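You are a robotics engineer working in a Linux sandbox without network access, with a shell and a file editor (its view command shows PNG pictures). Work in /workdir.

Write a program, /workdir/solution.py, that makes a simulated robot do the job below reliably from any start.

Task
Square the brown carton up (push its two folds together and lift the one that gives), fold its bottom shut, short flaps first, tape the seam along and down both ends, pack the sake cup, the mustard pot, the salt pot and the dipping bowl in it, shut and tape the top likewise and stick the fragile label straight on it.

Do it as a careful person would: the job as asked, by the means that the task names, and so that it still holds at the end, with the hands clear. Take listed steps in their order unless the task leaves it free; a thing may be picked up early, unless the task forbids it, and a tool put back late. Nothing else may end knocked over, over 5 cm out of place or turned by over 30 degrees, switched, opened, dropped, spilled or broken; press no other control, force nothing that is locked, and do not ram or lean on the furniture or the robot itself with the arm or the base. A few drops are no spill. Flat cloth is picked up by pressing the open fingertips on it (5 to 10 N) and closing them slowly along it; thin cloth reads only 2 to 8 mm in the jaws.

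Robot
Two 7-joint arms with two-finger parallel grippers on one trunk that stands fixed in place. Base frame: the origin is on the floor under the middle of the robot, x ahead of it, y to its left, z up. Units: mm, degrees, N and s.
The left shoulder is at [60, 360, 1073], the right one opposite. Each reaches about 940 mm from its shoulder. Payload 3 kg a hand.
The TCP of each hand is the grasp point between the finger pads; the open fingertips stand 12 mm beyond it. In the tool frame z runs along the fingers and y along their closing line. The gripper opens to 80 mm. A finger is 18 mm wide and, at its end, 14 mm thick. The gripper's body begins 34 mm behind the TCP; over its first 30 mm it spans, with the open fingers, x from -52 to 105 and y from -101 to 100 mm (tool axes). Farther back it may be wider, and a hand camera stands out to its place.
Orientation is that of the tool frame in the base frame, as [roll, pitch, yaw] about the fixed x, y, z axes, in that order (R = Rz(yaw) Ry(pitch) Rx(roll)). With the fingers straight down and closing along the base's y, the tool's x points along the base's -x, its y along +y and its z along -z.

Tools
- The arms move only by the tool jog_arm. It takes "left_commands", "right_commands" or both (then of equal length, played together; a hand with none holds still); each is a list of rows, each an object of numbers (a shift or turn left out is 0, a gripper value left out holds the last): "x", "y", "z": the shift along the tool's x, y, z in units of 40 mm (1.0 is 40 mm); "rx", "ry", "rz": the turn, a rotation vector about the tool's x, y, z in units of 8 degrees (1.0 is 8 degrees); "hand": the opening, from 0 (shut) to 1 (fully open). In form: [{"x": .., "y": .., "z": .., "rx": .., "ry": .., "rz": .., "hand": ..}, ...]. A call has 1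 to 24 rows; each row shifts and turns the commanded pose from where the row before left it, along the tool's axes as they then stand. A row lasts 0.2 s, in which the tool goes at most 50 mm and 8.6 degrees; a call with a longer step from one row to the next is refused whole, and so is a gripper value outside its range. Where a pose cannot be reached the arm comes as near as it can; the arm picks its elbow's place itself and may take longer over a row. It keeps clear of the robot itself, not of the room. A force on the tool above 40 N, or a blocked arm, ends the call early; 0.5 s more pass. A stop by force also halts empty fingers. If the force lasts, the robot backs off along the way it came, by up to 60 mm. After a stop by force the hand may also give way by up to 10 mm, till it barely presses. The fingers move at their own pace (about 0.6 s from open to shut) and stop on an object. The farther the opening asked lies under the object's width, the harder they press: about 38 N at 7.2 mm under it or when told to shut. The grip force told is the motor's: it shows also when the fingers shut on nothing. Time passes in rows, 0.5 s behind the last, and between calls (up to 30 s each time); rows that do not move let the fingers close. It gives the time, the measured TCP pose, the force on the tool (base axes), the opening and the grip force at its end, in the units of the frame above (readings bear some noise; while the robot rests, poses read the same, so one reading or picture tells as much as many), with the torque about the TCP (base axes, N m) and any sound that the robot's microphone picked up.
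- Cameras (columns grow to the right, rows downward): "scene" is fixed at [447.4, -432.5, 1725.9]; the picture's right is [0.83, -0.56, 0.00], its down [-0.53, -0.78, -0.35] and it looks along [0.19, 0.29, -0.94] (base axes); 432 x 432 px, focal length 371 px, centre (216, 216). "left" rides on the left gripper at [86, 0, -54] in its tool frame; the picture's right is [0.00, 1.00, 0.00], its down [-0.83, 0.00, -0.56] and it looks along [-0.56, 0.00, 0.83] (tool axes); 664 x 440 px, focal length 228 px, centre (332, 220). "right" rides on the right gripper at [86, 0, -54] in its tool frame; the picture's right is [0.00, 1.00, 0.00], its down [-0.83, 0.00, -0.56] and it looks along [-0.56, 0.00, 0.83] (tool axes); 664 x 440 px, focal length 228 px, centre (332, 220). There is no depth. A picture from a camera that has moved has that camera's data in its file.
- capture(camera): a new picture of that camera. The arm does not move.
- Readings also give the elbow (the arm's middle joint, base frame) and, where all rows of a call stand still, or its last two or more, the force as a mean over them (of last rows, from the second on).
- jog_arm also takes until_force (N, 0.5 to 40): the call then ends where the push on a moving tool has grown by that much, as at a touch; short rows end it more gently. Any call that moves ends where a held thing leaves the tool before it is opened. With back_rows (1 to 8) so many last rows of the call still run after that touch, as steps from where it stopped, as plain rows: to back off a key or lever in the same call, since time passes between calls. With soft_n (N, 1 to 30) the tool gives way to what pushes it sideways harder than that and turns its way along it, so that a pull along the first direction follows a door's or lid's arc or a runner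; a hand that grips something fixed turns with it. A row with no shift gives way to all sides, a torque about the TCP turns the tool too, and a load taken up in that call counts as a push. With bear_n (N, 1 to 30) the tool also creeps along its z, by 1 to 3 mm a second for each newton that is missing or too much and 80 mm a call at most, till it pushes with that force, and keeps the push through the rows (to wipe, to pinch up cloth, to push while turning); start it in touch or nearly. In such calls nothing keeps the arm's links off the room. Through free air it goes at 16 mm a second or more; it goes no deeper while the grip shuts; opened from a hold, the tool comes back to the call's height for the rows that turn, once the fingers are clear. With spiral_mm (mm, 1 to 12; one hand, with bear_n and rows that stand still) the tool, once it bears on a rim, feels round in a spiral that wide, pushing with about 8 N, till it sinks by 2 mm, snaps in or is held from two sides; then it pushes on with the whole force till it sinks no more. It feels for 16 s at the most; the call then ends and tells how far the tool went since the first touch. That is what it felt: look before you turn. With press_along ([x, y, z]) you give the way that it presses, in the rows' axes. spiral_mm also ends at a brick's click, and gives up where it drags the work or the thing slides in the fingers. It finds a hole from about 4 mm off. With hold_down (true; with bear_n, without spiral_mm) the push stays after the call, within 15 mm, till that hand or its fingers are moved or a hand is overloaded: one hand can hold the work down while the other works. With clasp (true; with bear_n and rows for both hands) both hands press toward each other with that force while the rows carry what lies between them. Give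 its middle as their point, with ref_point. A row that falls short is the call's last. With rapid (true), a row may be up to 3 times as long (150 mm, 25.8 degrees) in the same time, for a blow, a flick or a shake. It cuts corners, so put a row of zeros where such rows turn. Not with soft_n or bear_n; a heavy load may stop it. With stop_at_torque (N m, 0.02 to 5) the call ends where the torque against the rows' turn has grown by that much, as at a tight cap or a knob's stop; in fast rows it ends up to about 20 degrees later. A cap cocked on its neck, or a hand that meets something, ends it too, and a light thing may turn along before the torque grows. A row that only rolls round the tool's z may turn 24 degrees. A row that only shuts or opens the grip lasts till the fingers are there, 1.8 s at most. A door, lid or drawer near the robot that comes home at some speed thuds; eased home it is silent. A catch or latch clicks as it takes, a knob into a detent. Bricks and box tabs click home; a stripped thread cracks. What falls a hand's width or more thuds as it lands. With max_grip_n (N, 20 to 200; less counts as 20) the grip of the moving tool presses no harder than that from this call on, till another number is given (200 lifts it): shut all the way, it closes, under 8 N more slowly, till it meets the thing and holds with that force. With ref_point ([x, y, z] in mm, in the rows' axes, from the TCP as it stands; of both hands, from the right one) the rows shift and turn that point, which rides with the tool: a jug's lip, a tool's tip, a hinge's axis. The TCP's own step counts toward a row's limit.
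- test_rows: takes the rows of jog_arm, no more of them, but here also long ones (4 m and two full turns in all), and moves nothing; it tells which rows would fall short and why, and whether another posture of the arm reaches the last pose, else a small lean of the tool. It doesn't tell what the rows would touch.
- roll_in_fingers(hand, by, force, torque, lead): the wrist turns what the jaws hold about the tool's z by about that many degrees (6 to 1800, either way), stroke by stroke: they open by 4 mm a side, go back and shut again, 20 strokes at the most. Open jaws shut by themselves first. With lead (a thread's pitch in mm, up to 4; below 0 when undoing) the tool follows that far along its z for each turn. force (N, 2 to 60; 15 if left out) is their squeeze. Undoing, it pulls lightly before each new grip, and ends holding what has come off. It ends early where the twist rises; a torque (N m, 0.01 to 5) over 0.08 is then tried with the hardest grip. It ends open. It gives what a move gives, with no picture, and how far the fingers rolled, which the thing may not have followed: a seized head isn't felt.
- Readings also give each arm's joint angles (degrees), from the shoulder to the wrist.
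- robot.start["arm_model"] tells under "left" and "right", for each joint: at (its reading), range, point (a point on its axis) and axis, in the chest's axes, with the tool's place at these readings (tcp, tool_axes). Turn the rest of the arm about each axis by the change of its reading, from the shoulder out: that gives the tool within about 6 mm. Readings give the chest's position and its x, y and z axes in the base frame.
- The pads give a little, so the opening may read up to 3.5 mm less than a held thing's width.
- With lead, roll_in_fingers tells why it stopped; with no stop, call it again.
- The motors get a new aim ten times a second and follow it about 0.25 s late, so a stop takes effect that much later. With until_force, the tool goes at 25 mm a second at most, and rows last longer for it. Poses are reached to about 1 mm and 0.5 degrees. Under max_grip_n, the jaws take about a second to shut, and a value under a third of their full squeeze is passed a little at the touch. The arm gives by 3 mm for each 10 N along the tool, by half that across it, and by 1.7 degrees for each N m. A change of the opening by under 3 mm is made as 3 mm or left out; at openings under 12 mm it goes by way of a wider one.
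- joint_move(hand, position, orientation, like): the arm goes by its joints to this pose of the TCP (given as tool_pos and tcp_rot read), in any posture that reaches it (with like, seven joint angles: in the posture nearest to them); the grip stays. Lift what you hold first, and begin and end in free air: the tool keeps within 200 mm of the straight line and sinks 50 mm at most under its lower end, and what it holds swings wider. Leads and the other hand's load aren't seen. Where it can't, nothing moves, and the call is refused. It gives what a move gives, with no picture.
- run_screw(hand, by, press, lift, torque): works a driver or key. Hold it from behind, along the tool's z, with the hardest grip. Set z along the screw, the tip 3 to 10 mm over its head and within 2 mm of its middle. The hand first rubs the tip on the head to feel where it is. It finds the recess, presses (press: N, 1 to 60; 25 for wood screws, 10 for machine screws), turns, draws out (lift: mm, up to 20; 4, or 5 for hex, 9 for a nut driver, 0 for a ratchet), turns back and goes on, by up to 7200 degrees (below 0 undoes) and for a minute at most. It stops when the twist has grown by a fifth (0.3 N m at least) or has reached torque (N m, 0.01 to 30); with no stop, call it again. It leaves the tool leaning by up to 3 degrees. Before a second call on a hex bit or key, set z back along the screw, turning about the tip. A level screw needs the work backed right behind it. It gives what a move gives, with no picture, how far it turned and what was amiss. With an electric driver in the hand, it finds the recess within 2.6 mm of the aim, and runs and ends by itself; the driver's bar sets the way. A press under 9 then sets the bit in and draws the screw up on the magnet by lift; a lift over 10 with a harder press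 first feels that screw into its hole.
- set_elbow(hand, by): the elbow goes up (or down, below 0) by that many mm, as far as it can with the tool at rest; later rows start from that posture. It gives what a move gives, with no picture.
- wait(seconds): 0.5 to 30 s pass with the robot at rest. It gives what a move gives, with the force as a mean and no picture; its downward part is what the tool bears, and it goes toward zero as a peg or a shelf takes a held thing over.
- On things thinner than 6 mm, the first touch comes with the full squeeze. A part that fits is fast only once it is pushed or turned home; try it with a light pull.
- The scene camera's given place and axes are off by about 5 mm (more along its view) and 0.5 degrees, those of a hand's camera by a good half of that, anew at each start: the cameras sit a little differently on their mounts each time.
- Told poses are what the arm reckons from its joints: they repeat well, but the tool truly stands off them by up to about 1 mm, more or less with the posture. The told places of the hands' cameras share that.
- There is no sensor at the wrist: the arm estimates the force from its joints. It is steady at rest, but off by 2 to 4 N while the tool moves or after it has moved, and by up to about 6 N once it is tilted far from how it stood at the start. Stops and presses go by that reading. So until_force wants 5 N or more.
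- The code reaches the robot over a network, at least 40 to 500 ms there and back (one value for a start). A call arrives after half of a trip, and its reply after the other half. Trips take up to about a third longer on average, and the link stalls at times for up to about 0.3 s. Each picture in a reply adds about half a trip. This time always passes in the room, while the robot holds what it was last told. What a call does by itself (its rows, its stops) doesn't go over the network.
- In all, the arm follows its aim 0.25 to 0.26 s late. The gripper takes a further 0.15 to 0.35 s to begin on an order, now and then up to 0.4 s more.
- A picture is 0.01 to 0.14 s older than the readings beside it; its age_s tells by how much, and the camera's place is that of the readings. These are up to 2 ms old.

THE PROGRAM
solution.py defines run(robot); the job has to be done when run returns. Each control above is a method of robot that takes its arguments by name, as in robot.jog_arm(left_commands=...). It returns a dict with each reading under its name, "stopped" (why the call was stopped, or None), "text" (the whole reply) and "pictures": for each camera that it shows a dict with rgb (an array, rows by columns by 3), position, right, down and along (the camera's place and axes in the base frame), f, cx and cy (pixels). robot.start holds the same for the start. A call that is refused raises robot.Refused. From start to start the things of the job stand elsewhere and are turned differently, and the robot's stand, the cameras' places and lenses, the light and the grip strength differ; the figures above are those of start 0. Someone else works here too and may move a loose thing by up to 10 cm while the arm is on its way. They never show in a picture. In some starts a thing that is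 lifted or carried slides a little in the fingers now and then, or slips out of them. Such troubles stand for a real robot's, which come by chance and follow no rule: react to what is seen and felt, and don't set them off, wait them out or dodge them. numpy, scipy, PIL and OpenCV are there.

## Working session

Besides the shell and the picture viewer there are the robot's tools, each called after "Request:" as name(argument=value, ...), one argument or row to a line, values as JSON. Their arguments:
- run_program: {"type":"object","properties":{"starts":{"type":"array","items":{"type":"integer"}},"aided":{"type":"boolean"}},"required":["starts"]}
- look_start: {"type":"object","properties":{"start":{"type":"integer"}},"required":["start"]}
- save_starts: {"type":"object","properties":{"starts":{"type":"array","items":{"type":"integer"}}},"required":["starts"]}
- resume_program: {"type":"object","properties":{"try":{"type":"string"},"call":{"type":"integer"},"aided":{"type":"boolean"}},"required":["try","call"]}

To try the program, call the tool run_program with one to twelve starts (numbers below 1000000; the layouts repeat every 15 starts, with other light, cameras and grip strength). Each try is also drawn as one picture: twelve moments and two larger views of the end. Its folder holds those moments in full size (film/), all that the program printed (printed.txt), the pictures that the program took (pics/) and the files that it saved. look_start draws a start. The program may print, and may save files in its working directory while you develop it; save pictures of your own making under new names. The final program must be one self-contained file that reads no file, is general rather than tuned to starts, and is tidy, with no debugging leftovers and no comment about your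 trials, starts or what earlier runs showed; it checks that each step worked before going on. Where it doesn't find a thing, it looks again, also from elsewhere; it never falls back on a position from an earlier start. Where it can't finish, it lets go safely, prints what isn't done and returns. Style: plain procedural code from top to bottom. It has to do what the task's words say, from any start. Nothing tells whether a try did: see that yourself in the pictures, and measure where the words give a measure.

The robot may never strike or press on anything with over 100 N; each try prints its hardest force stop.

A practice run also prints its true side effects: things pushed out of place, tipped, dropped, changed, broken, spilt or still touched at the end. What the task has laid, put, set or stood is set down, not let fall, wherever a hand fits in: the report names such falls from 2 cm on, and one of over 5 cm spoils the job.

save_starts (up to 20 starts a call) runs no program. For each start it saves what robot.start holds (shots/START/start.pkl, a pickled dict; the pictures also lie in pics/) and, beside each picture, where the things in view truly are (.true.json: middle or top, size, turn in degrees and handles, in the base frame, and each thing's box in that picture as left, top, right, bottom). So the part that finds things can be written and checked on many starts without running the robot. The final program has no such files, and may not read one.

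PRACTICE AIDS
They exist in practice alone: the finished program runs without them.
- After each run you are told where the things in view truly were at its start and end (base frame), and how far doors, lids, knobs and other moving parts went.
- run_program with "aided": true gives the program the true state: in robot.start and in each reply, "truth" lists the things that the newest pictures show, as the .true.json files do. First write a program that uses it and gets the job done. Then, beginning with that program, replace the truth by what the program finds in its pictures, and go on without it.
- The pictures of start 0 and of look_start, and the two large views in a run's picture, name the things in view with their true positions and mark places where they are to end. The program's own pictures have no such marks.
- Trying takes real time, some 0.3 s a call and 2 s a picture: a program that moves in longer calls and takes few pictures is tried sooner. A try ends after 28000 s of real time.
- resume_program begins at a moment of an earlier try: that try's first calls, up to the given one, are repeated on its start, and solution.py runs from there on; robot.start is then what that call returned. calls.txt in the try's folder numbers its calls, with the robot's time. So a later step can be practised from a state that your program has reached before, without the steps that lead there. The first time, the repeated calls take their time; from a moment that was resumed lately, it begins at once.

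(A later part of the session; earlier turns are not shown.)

```bash
cd /workdir; cat src/h_box.py
```

```text
# ---------------------------------------------------------------- squaring the carton up

def within_reach(flat):
    """Where the flat carton has to lie for the left hand to reach its left fold."""
    way = (shoulder("left") - local(flat, -195, 0, 0)) * (1, 1, 0)
    return flat + unit(way) * max(np.linalg.norm(way) - 755, 0)


def lying_spot():
    return vec(660, np.clip(state["gun"][1] + 225, -240, -165), -25)


def carton_way():
    """The parts of the table that the carton and the fingers pass over till it stands."""
    flat, near, lying = state["box"], within_reach(state["box"]), lying_spot()
    parts = np.linspace(0, 1, 6)
    return ([solid(flat + (near - flat) * part, 181, 127, rounded=8) for part in parts]
            + [solid(near + (lying - near) * part, 80, 127, rounded=12) for part in parts]
            + [solid(near, 222, 100, rounded=6), solid(lying, 112, 127, rounded=12), solid((*WORK_SPOT, 0), rounded=150)])


def locate_flat():
    for shift in (-70, -130):
        travel("right", eye_at(on_table(state["box"], 330) + X * shift, tilted(180, 20)), 200)
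        flat = find_flat([look("right")], state["box"], (110, 110, 20), 0)
        if flat is not None:
            moved = np.linalg.norm(flat[:3] - state["box"])
            state["box"] = flat[:3]
            return moved
    raise RuntimeError("the flat carton can't be seen")


def make_room():
    """Clear the pots out of the carton's way and draw it within reach of both hands."""
    for _ in range(5):
        clear_pots(carton_way())
        stand_aside("left")
        if locate_flat() > 10:
            continue
        flat, near = state["box"], within_reach(state["box"])
        if np.linalg.norm(near - flat) < 12:
            return
        press = tips_at(local(flat, 0, 0, 5), tilted(flat[2] - 90), 80)
        travel("right", shifted(press, Z * 20), 100)
        move(right=[press, shifted(press, near - flat), shifted(press, near - flat + Z * 20)], mm=8)
        state["box"] = near
    raise RuntimeError("the flat carton could not be brought within reach")


def at_folds(place, front, side, squeeze=1, left_tilt=0, right_tilt=0):
    """Both hands' poses against the two folds, while the lower walls rise at these angles from their shared edge."""
    u, edge = toward(place[2]), local(place, 0, 0, BOARD)
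    inward = u * cos((side - front) / 2) + Z * sin((side - front) / 2)
    corner = BOARD * sin((front + side) / 2)
    left = edge + (Z * sin(front) - u * cos(front)) * 2 * HALF_LENGTH + inward * (0.75 * squeeze - corner)
    right = edge + (Z * sin(side) + u * cos(side)) * 2 * HALF_WIDTH - inward * (0.25 * squeeze - corner)
    left_axes, right_axes = tilted(place[2] + 180, -left_tilt), tilted(place[2], -right_tilt)
    return (left - left_axes @ vec(-9, 0, 9), left_axes, 50), (right - right_axes @ vec(-9, 0, 4), right_axes, 50)


def move_both(pairs, **options):
    return move(*map(list, zip(*pairs)), **options)


def feel_table(hand):
    """Touch the table under the upright fingers and tell its height."""
    require(move_one(hand, shifted(aim(hand), -Z * 14), mm=1, until_force=6), "the fingers don't feel the table")
    height = measured(hand)[0][2] - 12
    move_one(hand, shifted(aim(hand), Z * 3))
    return height


def square_up():
    """Push the folds together, lift the left one, overbend the creases so that they stay, and lay the tube down."""
    flat, lying = state["box"], lying_spot()
    edge, middle, end = (vec(*local(place, u, 0, 0)[:2], place[2]) for place, u in ((flat, 30), (lying, 30), (lying, 105)))
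    for hand, pose in zip(HANDS[::-1], at_folds(edge + toward(edge[2]) * 5, 0, 2, -26)[::-1]):
        travel(hand, shifted(pose, Z * 30), 200)
    move(*[shifted(aim(hand), -Z * 24) for hand in HANDS], mm=8)
    heights = [feel_table(hand) for hand in HANDS]
    require(max(abs(height - state["table"]) for height in heights) < 5, "a hand came down on the carton")
    state["table"] = np.mean(heights)
    move(*at_folds(edge, 0, 2, -20))
    move(*at_folds(edge, 0, 2, 26), mm=4)
    rising = [(5, 2, 26), (12, 2, 24), (18, 4, 16), (22, 12, 6), (27, 22, 3), (35, 35, 2, 15, 5), (45, 45, 1, 25, 10)]
    move_both([at_folds(edge, *shape) for shape in rising], mm=9, deg=4)
    move_both([at_folds(edge + (middle - edge) * k / 6, 45, 45, 1, 25, 10) for k in range(1, 7)], mm=9, deg=4)
    move_both([at_folds(middle, *shape) for shape in ((52, 52, 1, 28, 15), (58, 58, 1, 30, 18), (67, 67, 1, 30, 20))], mm=9, deg=4)
    call("wait", seconds=30)
    lowering = [(0, 56, 56, 28, 15), (0.1, 46, 56, 28, 10), (0.3, 35, 66, 30, 5), (0.5, 25, 75, 30, 0), (0.75, 14, 85, 30, 0), (1, 6, 91, 30, 0)]
    for part, front, side, *tilts in lowering:
        move(*at_folds(middle + (end - middle) * part, front, side, 1, *tilts), mm=9, deg=4)
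    u = toward(lying[2])
    move(shifted(aim("left"), -u * 20), shifted(aim("right"), u * 25), mm=2)
    move([shifted(aim("left"), -u * 40 + Z * 10), shifted(aim("left"), -u * 50 + Z * 230)], shifted(aim("right"), u * 20 + Z * 80), mm=20)
    state["box"] = lying


def stand_up():
    """Take the lying tube by its upper near flap and stand it on its top flaps, bottom up."""
    move(*[station(hand, state["box"] + (40, 0, 0)) for hand in HANDS])
    roof = outline(rectangle(-106, 106, -127, 127, 157), 12, (4, 4, 2))
    place, score = fit([look(hand) for hand in HANDS], roof, state["box"], (70, 50, 8, 10), 5)
    require(score > 0.4, "the carton hasn't stayed square")
    u, w = toward(place[2]), toward(place[2] + 90)
    level, R = 155.25 + place[3], axes(w, Z)
    grip = local(place, 40, -97.5, level)
    stand_aside("left")
    move(right=[(grip - w * 60 + Z * 120, tilted(place[2] - 90, -10), 60), tips_at(grip - w * 50, R)])
    move(right=tips_at(grip, R), mm=15)
    require(2 < shut("right", 30) < 6, "the fingers missed the carton's flap")
    state["box"] = vec(*WORK_SPOT, ACROSS)
    way = []
    for part in np.linspace(0, 1, 13):
        point = on_table(grip + (on_box(40, 76.75, 0) - grip) * part, 223 * sin(90 * part) + level * cos(90 * part) + 5)
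        way.append(tips_at(point, turn(Z, (ACROSS - place[2]) * part) @ turn(u, -90 * part) @ R))
    move(right=way, mm=15, deg=5)
    move(right=shifted(way[-1], -Z * 7), mm=2)
    let_go("right", 40)
    move(right=shifted(aim("right"), Z * 60), mm=15)


# ---------------------------------------------------------------- flaps

def turn_box(side, hinge, splay, goal):
    """Slide the carton to a place by the flap on one side (its heading from the seam), which leans out by splay."""
    start = state["box"]
    depth = (HALF_WIDTH if side % 180 else HALF_LENGTH) + BOARD / 2

    def pinch(place, out=47, opening=None):
        n = toward(place[2] + side)
        flap = n * sin(splay) + Z * cos(splay)
        return tips_at(on_table(place, hinge) + n * depth + flap * out, axes(-flap, -n), opening)

    stand_aside("left")
    move(right=pinch(start, 110, 44))
    move(right=pinch(start), mm=12)
    require(2 < shut("right", 30) < 6, "the fingers missed the carton's flap")
    move(right=[shifted(pinch(start + (goal - start) * part), Z) for part in np.linspace(0, 1, 8)], mm=15, deg=5)
    let_go("right", 44)
    move(right=pinch(goal, 110), mm=15)
    state["box"] = goal


def fold_short_flaps(base, start, end):
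    """Plough both short flaps in with one finger each, and hold them far past level, since they spring back."""
    def plough(angle, away=0, up=0):
        radius, stand_off = np.interp(angle, (0, 50), (50, 36)), BOARD + 14 * max(cos(angle + 25), 0)
        poses = []
        for side in (-1, 1):
            R = turn(toward(state["box"][2] + 90), 25 * side) @ tilted(state["box"][2] - 90)
            pad = on_box(side * (HALF_LENGTH - radius * sin(angle) + stand_off * cos(angle) + away), 0,
                         base + WALL + radius * cos(angle) + stand_off * sin(angle) + up)
            poses.append(tips_at(pad - R[:, 1] * side * 40, R, 80))
        return poses

    move_both([plough(start, 25, 80), plough(start, 25)])
    move_both([plough(angle) for angle in np.linspace(start, end, 14)], mm=6)
    call("wait", seconds=25)
    move_both([plough(130), plough(110), plough(85), plough(60), plough(40, 0, 100)], mm=12)


def long_plough(base, side, angle, away=0, up=0):
    radius, stand_off = np.interp(angle, (0, 90), (56, 50)), BOARD + 9 * abs(sin(angle - 52))
    point = on_box(0, side * (HALF_WIDTH - radius * sin(angle) + stand_off * cos(angle) + away),
                   base + WALL + BOARD + radius * cos(angle) + stand_off * sin(angle) + up)
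    return tips_at(point, tilted(state["box"][2] + 90 * side, -38), 70)


def fold_long_flaps(base, start):
    """Plough both long flaps shut; the left hand ends holding both down, astride the seam at its near end."""
    def astride(angle):
        point = on_box(-60, 62 - 62 * sin(angle) + BOARD * cos(angle), base + WALL + BOARD + 62 * cos(angle) + BOARD * sin(angle))
        return tips_at(point, tilted(state["box"][2] + 130, -38), 20, edge=9)

    move_both([[long_plough(base, side, start, *shift) for side in (1, -1)] for shift in ((50, 70), (35, 0))])
    move_both([[long_plough(base, side, angle) for side in (1, -1)] for angle in np.linspace(start, 96, 10)], mm=6, deg=4)
    call("wait", seconds=20)
    move(left=[long_plough(base, 1, 70), long_plough(base, 1, 40), astride(35)], mm=10, deg=4)
    move(left=[astride(angle) for angle in (55, 70, 80, 90, 95)], mm=6, deg=4)
    move(right=[long_plough(base, -1, 96, 40, 30), long_plough(base, -1, 96, 160, 90)], mm=20)


def splay_flaps(heading, depth, hinge, angle):
    """Bend two opposite top flaps outward; heading points to the left hand's one."""
    def push(bend, up=0):
        radius, stand_off = np.interp(bend, (0, 90), (54, 50)), 9 * abs(cos(bend - 15))
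        middle = on_table(state["box"], hinge + radius * cos(bend) + stand_off * sin(bend) + up)
        return [tips_at(middle + toward(way) * (depth + radius * sin(bend) - stand_off * cos(bend)), tilted(way, -15), 64)
                for way in (heading, heading + 180)]

    move_both([push(40, 110), push(-8, 45)])
    move_both([push(bend) for bend in np.linspace(-8, angle, 7)], mm=7)
    move_both([push(angle * 0.7), push(angle * 0.4), push(12), push(12, 60), push(40, 110)], mm=12)


def turn_over():
    """Clasp the carton by its long walls and roll it end over end in two quarter turns, setting it down between."""
    w = toward(state["box"][2] + 90)

    def clasp(u, z, roll, dip, gap):
        poses, rolled = [], turn(w, roll)
        for side in (1, -1):
            R = tilted(state["box"][2] + 90 * side, dip - 90)
            poses.append(tips_at(on_box(u, side * (HALF_WIDTH + BOARD + gap + 9 * abs(sin(dip))), z), rolled @ R, 60))
        return poses

    move_both([clasp(-45, 250, 0, 50, 50), clasp(-45, 150, 0, 12, 20)])
    move(*clasp(-45, 150, 0, 12, -4), mm=5)
    move_both([clasp(-45, 200, 0, 0, -4), clasp(-30, 235, 20, 0, -4), clasp(0, 235, 70, 0, -4),
               clasp(15, 200, 90, 0, -4), clasp(15, 165, 90, 0, -4)], mm=10, deg=5)
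    move(*clasp(15, 152, 90, 0, -4), mm=3)
    move_both([clasp(15, 152, 90, 0, 15), clasp(-45, 152, 90, 0, 15)], mm=10)
    move(*clasp(-45, 152, 90, 0, -4), mm=5)
    move_both([clasp(-45, 180, 90, 0, -4), clasp(-30, 195, 110, 0, -4), clasp(0, 195, 150, 0, -4),
               clasp(20, 165, 180, 0, -4), clasp(20, 125, 180, -13, -4), clasp(20, 102, 180, -14, -4)], mm=10, deg=5)
    move(*clasp(20, 88, 180, -14, -4), mm=3)
    move_both([clasp(20, 90, 180, -14, 12), clasp(10, 150, 180, -25, 45), clasp(-10, 280, 180, -25, 80)], mm=15)
    state["box"] = state["box"] - toward(state["box"][2]) * 25
```

```bash
cd /workdir; sed -n 150,170p src/b_move.py; cat src/c_camera.py src/d_fit.py src/e_find.py src/f_survey.py
```

```text
        state["aim"].update({hand: (*way[-1][:2], None) for hand, way in piece.items()})
    return False


def move_one(hand, way, **options):
    return move(**{hand: way}, **options)


def shut(hand, newtons):
    """Shut the fingers and tell how thick the thing between them is."""
    move_one(hand, shifted(aim(hand), 0, 0), max_grip_n=newtons)
    return width(hand)


def let_go(hand, opening):
    move_one(hand, shifted(aim(hand), 0, opening))


# ---------------------------------------------------------------- cameras

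def seated(picture, mount):
    """A camera's place and axes (right, down, along as columns), corrected by how it sits on its mount."""
    R = np.column_stack([picture["right"], picture["down"], picture["along"]])
    return picture["position"] + R @ mount[:3], R @ Rotation.from_rotvec(mount[3:], degrees=True).as_matrix()


def project(view, points):
    seen = (points - view["eye"]) @ view["axes"]
    depth = np.maximum(seen[..., 2:], 1e-3)
    return seen[..., :2] / depth * view["f"] + (view["cx"] - 0.5, view["cy"] - 0.5)


def sight_lines(view, pixels):
    """Unit vectors through pixels, in the camera's own axes."""
    lines = np.column_stack([(pixels - (view["cx"] - 0.5, view["cy"] - 0.5)) / view["f"], np.ones(len(pixels))])
    return lines / np.linalg.norm(lines, axis=1, keepdims=True)


def hide(view, corners):
    """Mark what lies behind a convex body as not seen."""
    outline = cv2.convexHull(np.clip(project(view, corners), -5000, 5000).astype(np.int32))
    cv2.fillConvexPoly(view["clear"], outline, 0)


def make_view(hand, picture):
    view = dict(picture, hand=hand, clear=np.ones(picture["rgb"].shape[:2], np.uint8))
    view["eye"], view["axes"] = seated(picture, state["mount"].get(hand, np.zeros(6)))
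    (tcp, R, _), gap, spare = measured(hand), width(hand) / 2, 2 if hand in state["mount"] else 9
    for side in (-1, 1):
        finger = [(x * (half + spare), side * (gap + y), z) for x in (-1, 1)
                  for half, thick, z in ((9, 15, 12 + spare), (12, 30, -40)) for y in (-spare, thick + spare)]
        hide(view, tcp + vec(*finger) @ R.T)
    hide(view, tcp + vec(*itertools.product((-30, 20), (-104, 104), (-34 + spare, -60))) @ R.T)
    return view


def look(hand):
    return make_view(hand, call("capture", camera=hand)["pictures"][hand])


def calibrate(views):
    """Find how both hand cameras sit on their mounts from features that several pictures share."""
    sift, pairs = cv2.SIFT_create(1500, contrastThreshold=0.008), []
    features = [sift.detectAndCompute(cv2.cvtColor(view["rgb"], cv2.COLOR_RGB2GRAY), view["clear"]) for view in views]
    for i, j in itertools.combinations(range(len(views)), 2):
        matches = [best for best, second in cv2.BFMatcher().knnMatch(features[i][1], features[j][1], k=2)
                   if best.distance < 0.8 * second.distance]
        if matches:
            pairs.append((i, sight_lines(views[i], vec(*[features[i][0][m.queryIdx].pt for m in matches]) - 0.25),
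                          j, sight_lines(views[j], vec(*[features[j][0][m.trainIdx].pt for m in matches]) - 0.25)))

    def crossings(mounts):
        """For each match, by how many pixels the sight lines miss each other, and at what height."""
        cameras = [seated(view, mounts.reshape(2, 6)[HANDS.index(view["hand"])]) for view in views]
        misses, heights = [], []
        for i, a, j, b in pairs:
            a, b, base = a @ cameras[i][1].T, b @ cameras[j][1].T, cameras[j][0] - cameras[i][0]
            normal = np.cross(a, b)
            size = np.linalg.norm(normal, axis=1) + 1e-9
            far_a, far_b = ((np.cross(base, line) * normal).sum(1) / size ** 2 for line in (b, a))
            misses.append(normal @ base / size / np.clip(np.hypot(far_a, far_b), 300, 2000) * views[i]["f"])
            heights.append(cameras[i][0][2] + far_a * a[:, 2])
        return np.concatenate(misses), np.concatenate(heights)

    mounts, spread = np.zeros(12), np.tile([3, 3, 5, 0.3, 0.3, 0.3], 2)
    for slack in (4, 1.2, 0.4):
        good = abs(crossings(mounts)[0]) < 4 * slack
        mounts = least_squares(lambda m: np.r_[crossings(m)[0][good], 0.3 * m / spread], mounts,
                               loss="cauchy", f_scale=slack, x_scale=spread).x
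    require(good.sum() > 150, "the hand cameras' pictures share too little to calibrate them")
    state["mount"] = dict(zip(HANDS, mounts.reshape(2, 6)))
    for view in views:
        view["eye"], view["axes"] = seated(view, state["mount"][view["hand"]])
    return crossings(mounts)[1][good]


# ---------------------------------------------------------------- fitting outlines to pictures

def shades(view, blur):
    """Per pixel: how light, how red and how yellow it is (all as logarithms), and whether it is clear."""
    if ("shades", blur) not in view:
        red, green, blue = np.log(cv2.GaussianBlur(view["rgb"].astype(np.float32), (0, 0), blur) + 20).transpose(2, 0, 1)
        view["shades", blur] = np.dstack([(red + green + blue) / 3, red - green, green - blue, view["clear"]])
    return view["shades", blur]


def sample(view, points, blur=0.7):
    pixels = np.clip(project(view, points), -9, 9999).astype(np.float32)
    values = cv2.remap(shades(view, blur), pixels.reshape(len(pixels), -1, 2), None, cv2.INTER_LINEAR)
    return values.reshape(*points.shape[:-1], 4)


def outline(corners, spacing, contrast, closed=True):
    """Rows of (point, direction, contrast) along a polygon. The contrast weighs by how much its left side is
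    lighter, redder and yellower than its right side; zeros stand for any difference."""
    corners, rows = vec(*corners), []
    for a, b in list(zip(corners, np.roll(corners, -1, 0)))[:None if closed else -1]:
        count = max(1, round(np.linalg.norm(b - a) / spacing))
        rows += [(*a + (b - a) * (k + 0.5) / count, *unit(b - a), *contrast) for k in range(count)]
    return vec(*rows)


def rectangle(u0, u1, w0, w1, z):
    return [(u0, w0, z), (u1, w0, z), (u1, w1, z), (u0, w1, z)]


def circle(u, w, z, radius):
    return [vec(u, w, z) + toward(angle) * radius / cos(9) for angle in range(0, 360, 18)]


def silhouette(view, place, corners, spacing, contrast):
    """The outline that a convex body at about this place shows to a camera."""
    pixels = project(view, vec(*[local(place, *corner) for corner in corners])).astype(np.float32)
    return outline(vec(*corners)[cv2.convexHull(pixels, clockwise=True, returnPoints=False).ravel()], spacing, contrast)


def match(views, edges, places, step):
    """How well the edges show in the views (1 at best), for each place (x, y, heading, rise)."""
    R = Rotation.from_euler("z", places[:, 2:3], degrees=True).as_matrix().transpose(0, 2, 1).astype(np.float32)
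    origins = (places[:, None, [0, 1, 3]] + Z * state["table"]).astype(np.float32)
    total = seen = 0
    for view, rows in zip(views, edges):
        points = origins + rows[:, :3].astype(np.float32) @ R
        left = np.cross(view["eye"].astype(np.float32) - points, rows[:, 3:6].astype(np.float32) @ R)
        left *= max(1.6, 0.7 * step) / np.sqrt((left * left).sum(-1, keepdims=True))
        inner, outer = (sample(view, points + side * left, 0.7 if step < 5 else 1.5) for side in (1, -1))
        change, clear = (inner - outer)[..., :3], inner[..., 3] * outer[..., 3] > 0.99
        strength = np.where(rows[:, 6:].any(1), (change * rows[:, 6:]).sum(-1), abs(change) @ vec(4, 8, 6))
        total, seen = total + (strength / np.hypot(strength, 1) * clear).sum(1), seen + clear.sum(1)
    return total / np.maximum(seen, 0.7 * np.sqrt(len(views)) * np.mean([len(rows) for rows in edges]))


def fit(views, edges, guess, spans, step):
    """Search round a place, coarse to fine, by spans in x, y, heading and rise. Gives the place and its match."""
    edges = edges if isinstance(edges, list) else [edges] * len(views)
    best, spans = np.r_[guess, 0, 0][:4], np.r_[spans, 0, 0][:4]
    per_mm = vec(1, 1, np.degrees(1 / max(np.hypot(*rows[:, :2].T).mean() for rows in edges)), 1)
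    while True:
        ranges = [np.arange(-n, n + 1) for n in np.ceil(spans / per_mm / step - 1e-6)]
        places = best + vec(*itertools.product(*ranges)) * per_mm * step
        scores = np.concatenate([match(views, edges, places[k:k + 2000], step) for k in range(0, len(places), 2000)])
        best = places[scores.argmax()]
        if step < 0.4:
            return best, scores.max()
        spans, step = (spans > 0) * per_mm * step, step / 2


# ---------------------------------------------------------------- finding things

def find_flat(views, guess, spans, rise):
    """The flat carton's middle and the heading from its left fold to its right one."""
    half = [(-181, 0, 6), (-181, -50, 6), (-177.5, -52, 7), (-177.5, -123, 7), (-33, -123, 12), (-28, -127, 13),
            (178, -127, 12), (178, -52, 12), (181.5, -50, 11), (181.5, 0, 11)]
    corners = half + [(u, -w, z) for u, w, z in half[-2:0:-1]]
    place = fit(views, outline(corners, 70, CARD), guess, spans, 10)[0]
    place, score = fit(views, outline(corners, 15, CARD), place, (6, 6, 2, rise), 3)
    return place if score > 0.4 else None


def find_gun(views, guess, spans):
    hub = outline(circle(36, 9.5, 54.5, 37), 99, RED)
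    place = fit(views, np.vstack([hub, outline(rectangle(-153, -28, -30, -4, 35), 25, RED)]), guess, spans, 10)[0]
    handle = rectangle(-153.5, -28, -28, -6.5, 16) + rectangle(-153.5, -28, -28, -6.5, 42)
    edges = [np.vstack([hub, silhouette(view, place, handle, 15, RED)]) for view in views]
    place, score = fit(views, edges, place, (4, 4, 4), 2)
    return place[:3] if score > 0.45 else None


def find_label(views, guess, spans):
    """The label's middle on its feeder and the heading from its free end to its red band."""
    edges = np.vstack([outline(rectangle(-57, 57, -38, 38, 75), 19, WHITE), outline(rectangle(25, 52, -33, 33, 75), 19, RED)])
    place, score = fit(views, edges, guess, spans, 8)
    return place[:3] if score > 0.5 else None


def find_pot(views, name, guess, spans):
    """A pot is a dark mouth in a rim of its own colour."""
    height, mouth, colour = POTS[name]
    edges, rim = outline(circle(0, 0, height, mouth), 99, DARK), vec(*circle(0, 0, height, mouth + 2.5))
    places = vec(*[(guess[0] + dx, guess[1] + dy, 0, 0) for dx in np.arange(-spans[0], spans[0] + 1, 4)
                   for dy in np.arange(-spans[1], spans[1] + 1, 4)])
    scores = match(views, [edges[::2]] * len(views), places, 4)
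    for _ in range(8):
        peak = places[scores.argmax()]
        scores[np.linalg.norm(places - peak, axis=1) < 25] = -1
        place, score = fit(views, edges, peak, (6, 6), 2)
        shade = np.vstack([sample(view, rim + on_table(place)) for view in views])
        shade = shade[shade[:, 3] > 0.99]
        if score > 0.55 and len(shade) and np.linalg.norm((np.median(shade[:, 1:3], 0) - colour) / (0.14, 0.21)) < 1:
            return place[:3]
    return None


def find_roll(views, beyond):
    """The y of the paper roll's axis. If it doesn't show, it is taken to lie right beside the other things."""
    edges = []
    for view in views:
        sight = (view["eye"] - on_table((0, beyond + 100), ROLL_HEIGHT)) * (0, 1, 1)
        angle = np.degrees(np.arccos(ROLL_RADIUS / np.linalg.norm(sight)))
        flanks = [Z * ROLL_HEIGHT + turn(X, side * angle) @ unit(sight) * ROLL_RADIUS for side in (1, -1)]
        edges.append(np.vstack([outline([flank - X * 100, flank + X * 100], 15, ANY, False) for flank in flanks]))
    place, score = fit(views, edges, (800, beyond + 125), (0, 65), 2)
    return place[1] if score > 0.65 else beyond + 80


def box_faces(base, short, long, skew=0):
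    """Walls and upper flaps of the standing carton, each as (corner, side, side). The flaps' angles count inward
    from upright; skew is by how much the corners are off square."""
    walls, flaps = [], []
    for heading in (0, 90, 180, 270):
        out, along, end = toward(heading), toward(heading + 90), heading % 180 == 0
        depth, half = (HALF_LENGTH, HALF_WIDTH) if end else (HALF_WIDTH, HALF_LENGTH)
        hinge, angle = (base + WALL, short) if end else (base + WALL + BOARD, long)
        walls.append((out * (depth + BOARD) - along * (half + BOARD), along * 2 * (half + BOARD), Z * hinge))
        flaps.append((out * (depth + 2) - along * (half - 2) + Z * (hinge + BOARD * sin(angle)), along * 2 * (half - 2),
                      (Z * cos(angle) - out * sin(angle)) * FLAP))
    return vec(*walls, *flaps) @ vec(X, toward(90 + skew), Z)


def unhidden(rows, view, place, faces):
    """Those rows of an outline that none of the faces hides from the camera."""
    eye = turn(Z, -place[2]) @ (view["eye"] - on_table(place))
    keep = np.ones(len(rows), bool)
    for corner, a, b in faces:
        to_face = np.linalg.inv(np.column_stack([a, b, unit(np.cross(a, b))]))
        start, end = (rows[:, :3] - corner) @ to_face.T, to_face @ (eye - corner)
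        crossing = (start + (end - start) * start[:, 2:] / (start[:, 2:] - end[2]))[:, :2]
        keep &= (start[:, 2] * np.sign(end[2]) > -1) | (abs(crossing - 0.5) > 0.505).any(1)
    return rows[keep]


def find_box(views, guess, spans, shape):
    def fit_faces(place, skew, with_flaps, spans, step):
        faces = box_faces(*shape, skew)
        rows = [outline([c + b, c, c + a], 20 if with_flaps else 10, ANY, False) for c, a, b in faces[:4]]
        rows += [outline([c, c + b, c + a + b, c + a], 20, ANY, False) for c, a, b in faces[4:] if with_flaps]
        return fit(views, [unhidden(np.vstack(rows), view, place, faces) for view in views], place, spans, step)

    rough = fit_faces(guess, 0, True, spans, 4)[0]
    place, score = max((fit_faces(rough, skew, False, (3, 3, 1.5), 1.5) for skew in range(-5, 6)), key=lambda found: found[1])
    return place[:3], score


def survey():
    """Look at the bench from several sides, calibrate the hand cameras and find the things of the job."""
    views = [make_view(hand, state["reading"]["pictures"][hand]) for hand in HANDS]
    stations = [((600, 180, 1100, 180, 12), (600, -350, 1100, 180, 12)),
                ((640, 90, 1040, 90, 10), (640, -260, 1040, 120, 10)),
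                ((780, 160, 1060, 0, 30), (780, -380, 1060, 360, 30)),
                ((700, 250, 1010, 150, 30), (720, -480, 1010, 240, 30))]
    for offset in (vec(0, 0, 0), vec(-50, -60, 60)):
        for pair in stations:
            move(*[eye_at(station[:3] + offset, tilted(*station[3:])) for station in pair])
            views += [look(hand) for hand in HANDS]
        heights = calibrate(views)
        heights = heights[(heights > 550) & (heights < 900)]
        commonest = max(heights, key=lambda z: (abs(heights - z) < 3).sum())
        state["table"] = np.percentile(heights[abs(heights - commonest) < 16], 25)
        flat = find_flat(views[3::2], (740, -220, -90), (120, 300, 40), 12)
        if flat is None:
            continue
        state["table"] += flat[3]
        state["box"] = flat[:3]
        state["gun"] = find_gun(views[3::2], (820, -540, 5), (170, 250, 55))
        state["label"] = find_label(views[2::2], (860, 180, 0), (110, 250, 45))
        state["pots"] = {name: find_pot(views[2:], name, (750, 100), (220, 400)) for name in POTS}
        if all(place is not None for place in (state["gun"], state["label"], *state["pots"].values())):
            state["roll"] = find_roll(views, max(state["label"][1] + 35, *(p[1] for p in state["pots"].values())))
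            return
    raise RuntimeError("not all things of the job can be seen")


def station(hand, place):
    """A pose high beside the carton, from which the hand's camera sees it."""
    heading = 120 if hand == "left" else 240
    return eye_at(on_table(place, 380) + toward(heading) * 280, tilted(heading, -8))


def locate_box(base, short, long):
    """Look at the standing carton with both hands and note where it is. Gives the views."""
    for offset, spans in (((0, 0, 0), (16, 16, 7)), ((-40, 0, 0), (110, 110, 20))):
        move(*[station(hand, state["box"] + offset) for hand in HANDS])
        views = [look(hand) for hand in HANDS]
        place, score = find_box(views, state["box"], spans, (base, short, long))
        if score > 0.45:
            state["box"] = place
            return views
    raise RuntimeError("the carton doesn't stand as it should")


def on_box(u, w, z):
    return local(state["box"], u, w, z)
```

```bash
cd /workdir; cat src/g_pots.py src/i_tape.py
```

```text
# ---------------------------------------------------------------- room for the hand

def shoulder(hand):
    start = state["robot"].start
    return vec(*start["arm_model"][hand]["point"][0]) + start["chest position"]


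def wrist(hand, pose):
    """Where the forearm ends, and the way from the tool's axis to there."""
    heel, along = pose[0] - pose[1][:, 2] * 207, pose[1][:, 2]
    back = unit(np.cross(np.cross(along, shoulder(hand) - heel), along))
    return heel + back * 88, back


def reach_to_spare(hand, pose):
    """The mm left till the arm is stretched, or the degrees left till the wrist is wound up, whichever is less."""
    arm = wrist(hand, pose)[0] - shoulder(hand)
    wound = swing_and_heading(hand, pose[1])[1] - heading_of(arm) - (135 if hand == "left" else 225)
    return min(717 - np.linalg.norm(arm), 155 - abs(wound))


def drawn_in(hand, pose):
    """The pose, moved toward the robot if the arm doesn't reach it."""
    while np.linalg.norm(arm := wrist(hand, pose)[0] - shoulder(hand)) > 715:
        pose = shifted(pose, -3 * toward(heading_of(arm)))
    return pose


def hand_balls(hand, pose):
    """Balls (x, y, z, radius) that fill the fingers, the gripper, its camera, the wrist and the forearm."""
    gap = pose[2] / 2
    balls = [(0, side * (gap + y), z, r) for side in (-1, 1) for y, z, r in ((7, 4, 10), (12, -18, 13))]
    balls += [(0, y, -54, 21) for y in range(-84, 85, 21)] + [(0, y, -80, 30) for y in (-75, 75)]
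    balls += [(43 * cos(a), 43 * sin(a), -55, 11) for a in range(0, 360, 45)]
    balls += [(x, y, -59, 19) for x in (72, 98) for y in (-10, 10)] + [(0, 0, z, 52) for z in (-105, -155, -205)]
    balls = vec(*balls)
    balls[:, :3] = pose[0] + balls[:, :3] @ pose[1].T
    centre, back = wrist(hand, pose)
    bracket = np.cross(pose[1][:, 2], back) * (-75 if hand == "left" else 75)
    forearm = unit(shoulder(hand) - centre)
    return np.vstack([balls, *[(*centre + shift, 55) for shift in (0, bracket, bracket + forearm * 80, forearm * 180)]])


def solid(place, half_u=0, half_w=0, top=0, rounded=0, bulge=0):
    """An obstacle: an upright rectangle, widened sideways by rounded and to all sides by bulge."""
    return place, half_u, half_w, top, rounded, bulge


def gap_to(balls, solids):
    """For each ball, the room between it and the nearest solid."""
    gaps = np.full(len(balls), np.inf)
    for place, half_u, half_w, top, rounded, bulge in solids:
        u, w, z = ((balls[:, :3] - on_table(place)) @ np.column_stack([toward(place[2]), toward(place[2] + 90), Z])).T
        aside = np.maximum(np.hypot(np.maximum(abs(u) - half_u, 0), np.maximum(abs(w) - half_w, 0)) - rounded, 0)
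        gaps = np.minimum(gaps, np.hypot(aside, np.maximum(z - top, 0)) - bulge - balls[:, 3])
    return gaps


def fixtures():
    """The table, the feeder, its label and the paper roll."""
    feeder = (*local(state["label"], 26, 0, 0)[:2], state["label"][2])
    return [solid(feeder, 999, 999, -8), solid(feeder, 60, 60, 75), solid(state["label"], 58, 39, 76),
            solid((800, state["roll"], 0), 400, 0, ROLL_HEIGHT, bulge=ROLL_RADIUS)]


def other_pots(name):
    return [solid(place, top=POTS[other][0], rounded=POT_RADIUS) for other, place in state["pots"].items() if other != name]


def open_box(place):
    return [solid(place, HALF_LENGTH + 38, HALF_WIDTH + 4, 170), solid(place, HALF_LENGTH + 4, HALF_WIDTH + 54, 162)]


def pack_spot():
    """Where the carton is packed: as far from the pots as the tape gun and the left arm's reach allow."""
    return vec(676, np.clip(state["gun"][1] + 215, -260, -175), ACROSS)


# ---------------------------------------------------------------- handling pots

def pot_pose(place, heading, tilt, short, height, opening=70):
    """A hold of the pot at place, with the TCP at that height and that much short of the pot's axis."""
    return on_table(place, height) - toward(heading) * short * np.sign(tilt), tilted(heading, tilt), opening


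def lifted(pose, height, opening=None):
    """The pose that much higher, and a little to the side that the wrist is on."""
    way = 2 * Z - pose[1][:, 2]
    return shifted(pose, way / way[2] * min(height, 70) + Z * max(height - 70, 0), opening)


def best_hold(place, solids, hands=HANDS, tilts=(0, 15, 30, 45, 52), shorts=(0,), height=POT_GRIP, step=15):
    """The roomiest way to hold a pot at a place, as (room, hand, heading, tilt, short, height)."""
    holds = []
    for hand, part, tilt, short in itertools.product(hands, range(15, 360, step), tilts, shorts):
        heading = LOWEST_HEADING[hand] // 15 * 15 + part
        pose = pot_pose(place, heading, tilt, short, height)
        room = reach_to_spare(hand, pose)
        room = min(room, gap_to(hand_balls(hand, pose), solids).min()) if room > 0 else -99
        ease = min(room, 22) + min(room, 5) - 0.06 * abs(tilt) - 0.01 * abs(heading - 180) - 0.8 * short
        holds.append((ease, room, hand, heading, tilt, short, height))
    return max(holds)[1:]


def travel(hand, pose, height):
    """Go up, across at that height over the table, and down to the pose."""
    up, over = (shifted(end, Z * max(state["table"] + height - end[0][2], 0)) for end in (aim(hand), pose))
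    count = (rows_needed(hand, up, over, 35, 7.5) + 2) // 3
    move_one(hand, [drawn_in(hand, between(hand, up, over, k / count) if k else up) for k in range(count + 1)] + [pose])


def stand_aside(hand):
    pose = on_table((480, 430 if hand == "left" else -450), 330), tilted(180), 80
    if np.linalg.norm(aim(hand)[0] - pose[0]) > 5:
        travel(hand, pose, 260)


def search_pots():
    """Look for the loose pots again and note where they stand."""
    stand_aside("right")
    views = []
    for x, y, heading in ((600, 60, 150), (640, state["roll"] - 130, 180), (780, 60, 0)):
        travel("left", eye_at(on_table((x, y), 380), tilted(heading, 25)), 260)
        views.append(look("left"))
    for name in state["pots"]:
        place = find_pot(views, name, (750, 100), (230, 420))
        require(place is not None, f"the {name} doesn't stand anywhere in sight")
        state["pots"][name] = place


def leave_pot(hand):
    let_go(hand, 70)
    move_one(hand, lifted(aim(hand), 60), mm=12)


def pick_pot(name, hold):
    """Take a pot and lift it a little. False if it isn't where it was noted; then its new place is noted."""
    _, hand, *grip = hold
    stand_aside(HANDS[hand == "left"])
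    noted = state["pots"][name]
    travel(hand, lifted(pot_pose(noted, *grip), 60, 80), 240)
    place = find_pot([look(hand)], name, noted, (120, 120))
    if place is not None:
        state["pots"][name] = place
        if np.linalg.norm(place - noted) > 7:
            return False
        pose = pot_pose(place, *grip)
        move_one(hand, [lifted(pose, 40), pose], mm=8, until_force=12)
        if np.linalg.norm(aim(hand)[0] - pose[0]) < 4 and 30 < shut(hand, 25) < 58:
            move_one(hand, lifted(aim(hand), 60), mm=12)
            return True
    leave_pot(hand)
    search_pots()
    return False


def free_spot(name, hold, keep_out, solids):
    """A free spot near the packing place where this hold can set the pot down, and the pose for that."""
    _, hand, _, tilt, short, height = hold
    front = min(640, *(place[0] for place in state["pots"].values()))
    spots = vec(*[(x, y, state["table"] + 30, POT_RADIUS) for x in np.arange(front, 860, 12) for y in np.arange(-60, state["roll"], 12)])
    room = np.minimum(gap_to(spots, fixtures()[1:] + other_pots(name)), gap_to(spots - (0, 0, 30, 0), keep_out) + 20)
    wish = np.minimum(room, 50) - 0.12 * np.linalg.norm(spots[:, :2] - (640, pack_spot()[1] + 290), axis=1)
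    spots = [spots[k] for k in np.argsort(-wish) if room[k] > 20]
    for spot in spots[:150]:
        room, _, *grip = best_hold(spot, solids, (hand,), (tilt,), (short,), height)
        if room > 6 and best_hold(spot, fixtures() + other_pots(name) + open_box(pack_spot()), tilts=(0, 30, 45))[0] > 6:
            return vec(*spot[:2], 0), pot_pose(spot, *grip, None)
    return None, None


def shift_pot(names, keep_out, boxes):
    """Carry the first of these pots that a hand has room for to a free spot. Where it is tight, pinch it by its rim."""
    for tight, name in itertools.product((False, True), names):
        solids = fixtures() + other_pots(name) + boxes
        way = dict(tilts=(-30, -22, -14, -6, 2), shorts=(0, 6), height=POTS[name][0] + 5, step=5) if tight else dict(shorts=(0, 8))
        for hold in sorted((best_hold(state["pots"][name], solids, (hand,), **way) for hand in HANDS), reverse=True):
            spot, pose = free_spot(name, hold, keep_out, solids) if hold[0] > (-3 if tight else 3) else (None, None)
            if spot is None:
                continue
            if pick_pot(name, hold):
                travel(hold[1], lifted(pose, 60), 240 if boxes else 150)
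                move_one(hold[1], lifted(pose, 18), mm=12)
                move_one(hold[1], lifted(pose, -1), mm=3, until_force=7)
                leave_pot(hold[1])
                state["pots"][name] = spot
            return True
    return False


def free_pots(names, keep_out, boxes):
    """Shift one of these pots, or else a neighbour that hems it in."""
    def distance(other):
        return min(np.linalg.norm(state["pots"][other] - state["pots"][name]) for name in names)

    neighbours = [[other] for other in sorted(state["pots"], key=distance) if other not in names]
    require(any(shift_pot(group, keep_out, boxes) for group in [names] + neighbours), f"no hand can get at the {names[0]}")


def recover_pot(slip):
    leave_pot(slip.args[0])
    search_pots()


def clear_pots(keep_out):
    """Move those pots that stand where the carton needs room, or that it would shut off."""
    def in_the_way(name):
        place = state["pots"][name]
        return (gap_to(vec((*on_table(place), POT_RADIUS)), keep_out)[0] < 0
                or best_hold(place, fixtures() + open_box(pack_spot()))[0] < 4)

    for _ in range(14):
        names = [name for name in POTS if in_the_way(name)]
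        if not names:
            return
        try:
            free_pots(names, keep_out, [])
        except Slip as slip:
            recover_pot(slip)
    raise RuntimeError("the pots could not be moved out of the carton's way")


# ---------------------------------------------------------------- tape

def gun_grip(place, along=-55):
    return local(place, along, -17, 29), tilted(place[2] + 180), None


def take_gun(along):
    """Look where the gun lies now and grip its handle, so far along it. Gives the gun's place."""
    for shift in (-130, -190):
        travel("right", eye_at(on_table(np.minimum(state["gun"], (820, 0, 0)), 300) + X * shift, tilted(180, 8)), 240)
        place = find_gun([look("right")], state["gun"], (110, 110, 30))
        if place is None:
            continue
        state["gun"] = place
        travel("right", shifted(gun_grip(place, along), Z * 45, 56), 120)
        if not move(right=gun_grip(place, along), mm=8, until_force=12) and 19 < shut("right", 200) < 25:
            return place
        let_go("right", 56)
    raise RuntimeError("the tape gun could not be gripped")


def lay_gun(place, along):
    move(right=shifted(gun_grip(place, along), -Z * 4), mm=2, until_force=7)
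    let_go("right", 56)
    move(right=shifted(aim("right"), Z * 70), mm=20)
    state["gun"] = place


def slide_gun(goal):
    """Slide the gun over the table by the end of its handle."""
    take_gun(-135)
    move(right=gun_grip(goal, -135), mm=10)
    lay_gun(goal, -135)


def gun_at(u, z, lean, w=0):
    """The pose that has the gun's roller at (u, w, z) of the carton, its handle leaning toward the robot."""
    along = toward(state["box"][2])
    nose, back = along * sin(lean) - Z * cos(lean), along * cos(lean) + Z * sin(lean)
    return on_box(u, w, z) - nose * 198 + back * 33, axes(np.cross(back, nose), back), None


def tape_seam(base):
    """While the left hand holds the carton, run the tape up its far end, along the seam and down its near end."""
    top, end, home = base + WALL + 2 * BOARD, HALF_LENGTH + BOARD, state["gun"]
    way = (shoulder("right") - gun_grip(home)[0]) * (1, 1, 0)
    too_far = np.linalg.norm(way) - 780
    if too_far > 0:
        slide_gun(home + unit(way) * (too_far + 10))
    rest = take_gun(-55)
    carry = [shifted(gun_grip(rest), Z * 150), between("right", shifted(gun_grip(rest), Z * 250), gun_at(60, top + 40, 5, -170), 0.5)]
    move(right=carry[0], mm=15)
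    move(right=[carry[1], gun_at(150, top + 30, 5, -150), gun_at(150, top + 30, 5), gun_at(135, top - 45, 5)], mm=25, deg=6)

    state["heard"], weight = "", force("right")[2]
    move(right=gun_at(end + 6, top - 45, 5), mm=2)
    move(right=gun_at(end + 7, top, 5), mm=5)
    move(right=[gun_at(end + 7 * cos(a), top + 7 * sin(a), 5 + a / 9) for a in (30, 60, 90)] + [gun_at(end - 10, top + 7, 15)], mm=3)
    level = top + 7 + np.clip((force("right")[2] - weight - 13) / 5, -2, 2)
    move(right=[gun_at(end - 10, level, 15), gun_at(0, level, 15)], mm=6)
    require("rip" in state["heard"] and "snap" not in state["heard"], "the tape didn't take on the carton")

    beside = tips_at(on_box(0, 58, top - 7), tilted(state["box"][2] + 90, -30), 70, edge=9)
    move(left=shifted(aim("left"), Z * 15), mm=5)
    move(left=[shifted(aim("left"), Z * 50 + toward(state["box"][2] + 90) * 80), shifted(beside, Z * 30)], mm=15)
    move(left=beside, mm=5)
    move(right=[gun_at(u, level - 1, lean) for u, lean in ((-40, 30), (-80, 45), (-end, 55))], mm=10, deg=3)
    move(right=[gun_at(-end - 6.5 * sin(a), top + 6.5 * cos(a), 55 + 21 * a / 90) for a in (30, 60, 90)], mm=6)
    move(right=[gun_at(-end - 7, top - depth, 76) for depth in (10, 52)], mm=4)
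    move(right=[gun_at(-end - 7, top - 52, lean) for lean in range(70, 39, -5)], mm=6)
    move(right=gun_at(-160, top - 52, 37), mm=10)
    cut = "snap" in state["heard"]

    move(right=[gun_at(-160, top + 40, 20), gun_at(-40, top + 40, 5, -170), *carry[::-1], shifted(gun_grip(rest), Z * 12)], mm=25, deg=6)
    lay_gun(rest, -55)
    if too_far > 0:
        slide_gun(home)
    move(left=shifted(aim("left"), Z * 80 + toward(state["box"][2] + 90) * 40), right=shifted(aim("right"), Z * 150), mm=20)
    require(cut, "the tape wasn't cut")
```

```bash
cd /workdir; cat src/j_pack.py src/k_label.py src/y_run.py; cat dev/build; ls dev; ls; cat dev/harness.py 2>/dev/null
```

```text
# ---------------------------------------------------------------- packing

def fetch_pot(name):
    """Take the pot with the right hand, held for packing. False if it first had to be found or moved within reach."""
    boxes = open_box(state["box"])
    hold = best_hold(state["pots"][name], fixtures() + other_pots(name) + boxes, ("right",), (30,))
    if hold[0] > 4:
        return pick_pot(name, hold)
    free_pots([name], [solid(state["box"], HALF_LENGTH + 125, 400)], boxes)
    return False


def in_box(u, w, z, roll=0, pivot=0, opening=None):
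    """The right hand's pose in the carton with the TCP at (u, w, z), then rolled about a point pivot above it
    so that the fingers swing toward greater u. The gripper is as long as the carton, so only this reaches the ends."""
    rolled = turn(toward(state["box"][2] + 90), -roll)
    return on_box(u, w, z + pivot) - rolled @ Z * pivot, rolled @ tilted(state["box"][2] - 90, 30), opening


def set_in(name, u, w, roll):
    """Fetch a pot and stand it on the carton's floor."""
    floor = (2 * BOARD if roll else BOARD) + 14 * abs(sin(roll))
    way = [in_box(u, w + height / 8, floor + POT_GRIP + height, roll, -POT_GRIP) for height in (190, 60, 10, 0)]
    for _ in range(10):
        try:
            if fetch_pot(name):
                travel("right", way[0], 240)
                move(right=way[1], mm=20)
                move(right=way[2], mm=8)
                move(right=way[3], mm=3)
                let_go("right", width("right") + 11)
                move(right=shifted(aim("right"), Z * 30), mm=10)
                del state["pots"][name]
                return
        except Slip as slip:
            recover_pot(slip)
    raise RuntimeError(f"the {name} could not be packed")


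def push_to_end(side, w):
    """Put the shut fingers beside the pot just set down, and open them to slide it to that end."""
    move(right=in_box(0, w, 78, -12 * side, 60))
    shut("right", 20)
    move(right=[in_box(0, w, 44, -12 * side, 60), in_box(0, w, 44, 8 * side, 60)], mm=8, deg=4)
    move(right=[in_box(0, w, 44, 8 * side, 60, opening) for opening in range(14, 57, 6)])
    move(right=in_box(0, w, 80, opening=46), mm=10)


def push_to_far_side():
    """Slide the pot just set down across the carton with the half-open fingers."""
    move(right=in_box(0, -58, 72, opening=26))
    move(right=[in_box(0, -58, 44), in_box(0, -12, 44), in_box(0, -20, 80)], mm=6)


def pack_pots():
    stand_aside("left")
    for name, u, w, roll in (("dipping bowl", 32, -43, 17), ("mustard pot", -32, -38, -17),
                             ("salt pot", 0, -28, 0), ("sake cup", 0, -44, 0)):
        set_in(name, u, w, roll)
        if roll:
            push_to_end(np.sign(roll), w)
        elif state["pots"]:
            push_to_far_side()
        move(right=in_box(0, -15, 250), mm=20)
        look("right")
        locate_box(0, -27, -42)


# ---------------------------------------------------------------- the label

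def label_pinch(point, heading, opening=None):
    """The left hand's pose with its fingertips at point, one over the other, pointing down toward heading."""
    return tips_at(point, turn(toward(heading + 90), -50) @ tilted(heading + 90), opening)


def peel_label():
    stand_aside("right")
    travel("left", eye_at(on_table((720, state["label"][1]), 300), tilted(150, 10)), 240)
    place = find_label([look("left")], state["label"], (110, 110, 30))
    require(place is not None, "the label can't be seen")
    state["label"], heading = place, place[2]
    travel("left", label_pinch(local(place, -72, 0, 84), heading, 36), 240)
    move(left=[label_pinch(local(place, u, 0, 75), heading) for u in (-66, -44)], mm=5)
    shut("left", 20)
    move(left=label_pinch(local(place, -90, 0, 150), heading), mm=4)
    move(left=label_pinch(local(place, -110, 0, 240), heading), mm=15)


def stick_label():
    peel_label()
    heading, top = state["box"][2], WALL + 2 * BOARD
    arc = [label_pinch(on_box(57 - 100 * cos(a), 36, top + 100 * sin(a)), heading) for a in (55, 45, 35, 25, 17, 11)]
    move(left=shifted(arc[0], Z * 40), mm=20)
    move(right=station("right", state["box"]))
    look("right")
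    move(left=arc[0], mm=8)
    look("right")
    move(left=arc[1:], mm=4)
    look("right")
    look("left")


def release_label():
    heading, top = state["box"][2], WALL + 2 * BOARD
    let_go("left", 13)
    look("right")
    move(left=shifted(aim("left"), -toward(heading) * 30 + Z * 14), mm=3)
    look("right")
    move(left=shifted(aim("left"), -toward(heading) * 30 + Z * 60), mm=8)
    look("right")


# ---------------------------------------------------------------- the job

def close_bottom():
    locate_box(SKIRT, 0, 0)
    fold_short_flaps(SKIRT, 0, 155)
    locate_box(SKIRT, 90, 0)
    turn_box(-90, SKIRT + WALL + BOARD, 0, vec(*WORK_SPOT, ALONG))
    locate_box(SKIRT, 90, 0)
    fold_long_flaps(SKIRT, 0)


def tape_bottom():
    tape_seam(SKIRT)
    locate_box(SKIRT, 90, 90)


def open_top():
    turn_over()
    locate_box(0, 0, 0)
    splay_flaps(state["box"][2] + 90, HALF_WIDTH, WALL + BOARD, 88)
    turn_box(0, WALL, 0, pack_spot())
    locate_box(0, 0, -42)
    splay_flaps(state["box"][2] + 180, HALF_LENGTH, WALL, 60)
    locate_box(0, -27, -42)


def close_top():
    fold_short_flaps(0, -30, 155)
    locate_box(0, 88, -42)
    turn_box(-90, WALL + BOARD, 42, vec(*WORK_SPOT, ALONG))
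    locate_box(0, 88, -42)
    fold_long_flaps(0, -45)


def tape_top():
    tape_seam(0)
    locate_box(0, 90, 90)


STEPS = [survey, make_room, square_up, stand_up, close_bottom, tape_bottom, open_top, pack_pots, close_top, tape_top, stick_label, release_label]
#!/usr/bin/env python3
"""build [from=RUN:stage[:first]] [last=stage] [only=a,b] [add=file]"""
import sys,glob,base64,pickle,py_compile
o=dict(a.split('=') for a in sys.argv[1:]); s=''.join(open(f).read() for f in sorted(glob.glob('/workdir/src/[a-y]_*.py')))
saved=first=None
if 'from' in o:
    r,st,*f=o['from'].split(':'); d=glob.glob(f'/workdir/runs/{r}*' if '_' not in r else f'/workdir/runs/{r}')[0]; b=open(f'{d}/at_{st}.pkl','rb').read(); saved=base64.b64encode(b).decode(); first=f[0] if f else st
    print('resume',d.split('/')[-1],'call',pickle.loads(b)['n'])
if 'add' in o: s+=open('/workdir/dev/'+o['add']).read()
watch=[w for w in open('/workdir/dev/watch').read().split() if f'def {w}(' in s]
s+=f"\nSAVED={saved!r}\nFIRST={first!r}\nLAST={o.get('last')!r}\nONLY={o['only'].split(',') if 'only' in o else None!r}\nWATCH={watch!r}\n"+open('/workdir/dev/harness.py').read()
open('/workdir/solution.py','w').write(s); py_compile.compile('/workdir/solution.py',doraise=True); print('built',s.count('\n'))
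build
e1.py
e10.py
e11.py
e12.py
e13.py
e14.py
e15.py
e16.py
e17.py
e18.py
e19.py
e2.py
e20.py
e3.py
e4.py
e5.py
e6.py
e7.py
e8.py
e9.py
harness.py
jq
k2.py
kin.py
last
lay.pkl
lay.py
lg
lib0.py
mk
mont.py
ob.py
off.py
ot.py
plan.py
s1.py
t.py
tail0.py
truth.pkl
vis.py
watch
x1.py
__pycache__
dev
pics
runs
shots
solution.py
src
start0
v


# ================================================================ development harness
import pickle, base64, sys, traceback
D={'n':0,'T':{},'log':[],'views':[]}
def _truth():
    T=D['T']; seen=D.get('seen',()); s=''
    for n,t in sorted(T.items()):
        if n not in seen: continue
        if n=='brown carton': s+=f" C{[int(a) for a in t['centre']]}/{t['yaw']:.0f}/{t['tilt']}".replace(', ',',')
        elif n.startswith('brown carton'):
            if 'now' in t and abs(t['now'])>1.5 and not ('bottom' in n and abs(t['now']-90)<1) and n[13:] not in('back wall','right wall'): s+=' '+''.join(w[0] for w in n.split()[2:4])+f"={t['now']:.0f}"
        elif 'centre' in t:
            k=(tuple(t['centre']),t.get('tilt'))
            if D.get('last',{}).get(n)!=k: s+=f" {n.split()[-1 if 'pot' not in n else 0][:4]}{[int(a) for a in t['centre']]}".replace(', ',',')+(f"/{t['yaw']:.0f}" if n not in POTS else '')+(f"t{t['tilt']}" if t.get('tilt') else '')
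            D.setdefault('last',{})[n]=k
    return s
def _true_box():
    T=D['T']; c=T['brown carton']; yaw=(c['yaw']+135)%180-135
    for a,b in (('brown carton','brown carton back wall'),('brown carton left wall','brown carton right wall')):
        if a in D['seen2'] and b in D['seen2']: return vec(*(vec(*T[a]['centre'])+T[b]['centre'])[:2]/2,yaw)
def say(*a): D['log'].append(' '.join(str(x) for x in a)); open('log.txt','a').write(D['log'][-1]+'\n')
_call=call
def call(name,**kw):
    r=_call(name,**kw); D['n']+=1
    tr=[t for t in r.get('truth',[]) or [] if isinstance(t,dict)]
    for t in tr: D['T'][t['name']]=t
    D['seen2']=set(D.get('seen',()))|{t['name'] for t in tr}; D['seen']={t['name'] for t in tr}
    f=sys._getframe(1)
    while f.f_code.co_name in ('move','move_one','move_both','travel','look','<listcomp>','shut','let_go'): f=f.f_back
    s=f"{D['n']} {f.f_code.co_name}:{f.f_lineno-f.f_code.co_firstlineno}"
    if name=='capture': s+=' cap '+kw['camera']
    else:
        for h in HANDS:
            if h+'_commands' in kw or name!='jog_arm': s+=f" {h[0].upper()}{np.round(force(h)).astype(int).tolist()}w{width(h):.0f}".replace(', ',',')
        s+=' '+' '.join(l[:130] for l in r['text'].split('\n') if not (l.startswith(('time_s','left_','right_','chest','stops so')) or 'joints allow' in l or 'picture' in l))
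        D.setdefault('q',[]).append((D['n'],f.f_code.co_name,*[state['reading'][h+'_joint angles'] for h in HANDS],*[width(h) for h in HANDS]))
    say(s+_truth()); return r
def _wrap(name):
    g=globals()[name]
    def w(*a,**k):
        r=g(*a,**k); s=f"   {name} {[x for x in a if isinstance(x,str)]} -> {r}"
        if name=='find_box' and 'brown carton' in D['T']: s+=f" true {_true_box()}"
        say(s.replace('array','').replace('np.float64','').replace('np.float32','')); return r
    globals()[name]=w
np.set_printoptions(precision=1,suppress=True,linewidth=200)
for _n in WATCH: _wrap(_n)
def run(robot):
    state.update(robot=robot,reading=robot.start,heard='',mount={})
    state['aim']={h:measured(h) for h in HANDS}
    if SAVED: d=pickle.loads(base64.b64decode(SAVED)); D['n']=d.pop('n'); state.update(d)
    names=[s.__name__ for s in STEPS]
    try:
        for n in (ONLY or names[names.index(FIRST or names[0]):names.index(LAST or names[-1])+1]):
            pickle.dump(dict({k:v for k,v in state.items() if k not in('robot','reading')},n=D['n']),open(f'at_{n}.pkl','wb'))
            say('==',n,D['n']); globals()[n]()
        pickle.dump(dict({k:v for k,v in state.items() if k not in('robot','reading')},n=D['n']),open(f'at_end.pkl','wb'))
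        print('OK to',n,D['n'])
    except Exception as e:
        print('FAILED in',n,D['n'],repr(e)[:200]); say(' '.join(f'{f.name}:{f.lineno}' for f in traceback.extract_tb(e.__traceback__)))
        for c in ('left','right','scene'): call('capture',camera=c)
    pickle.dump(D,open('dev.pkl','wb'))
```

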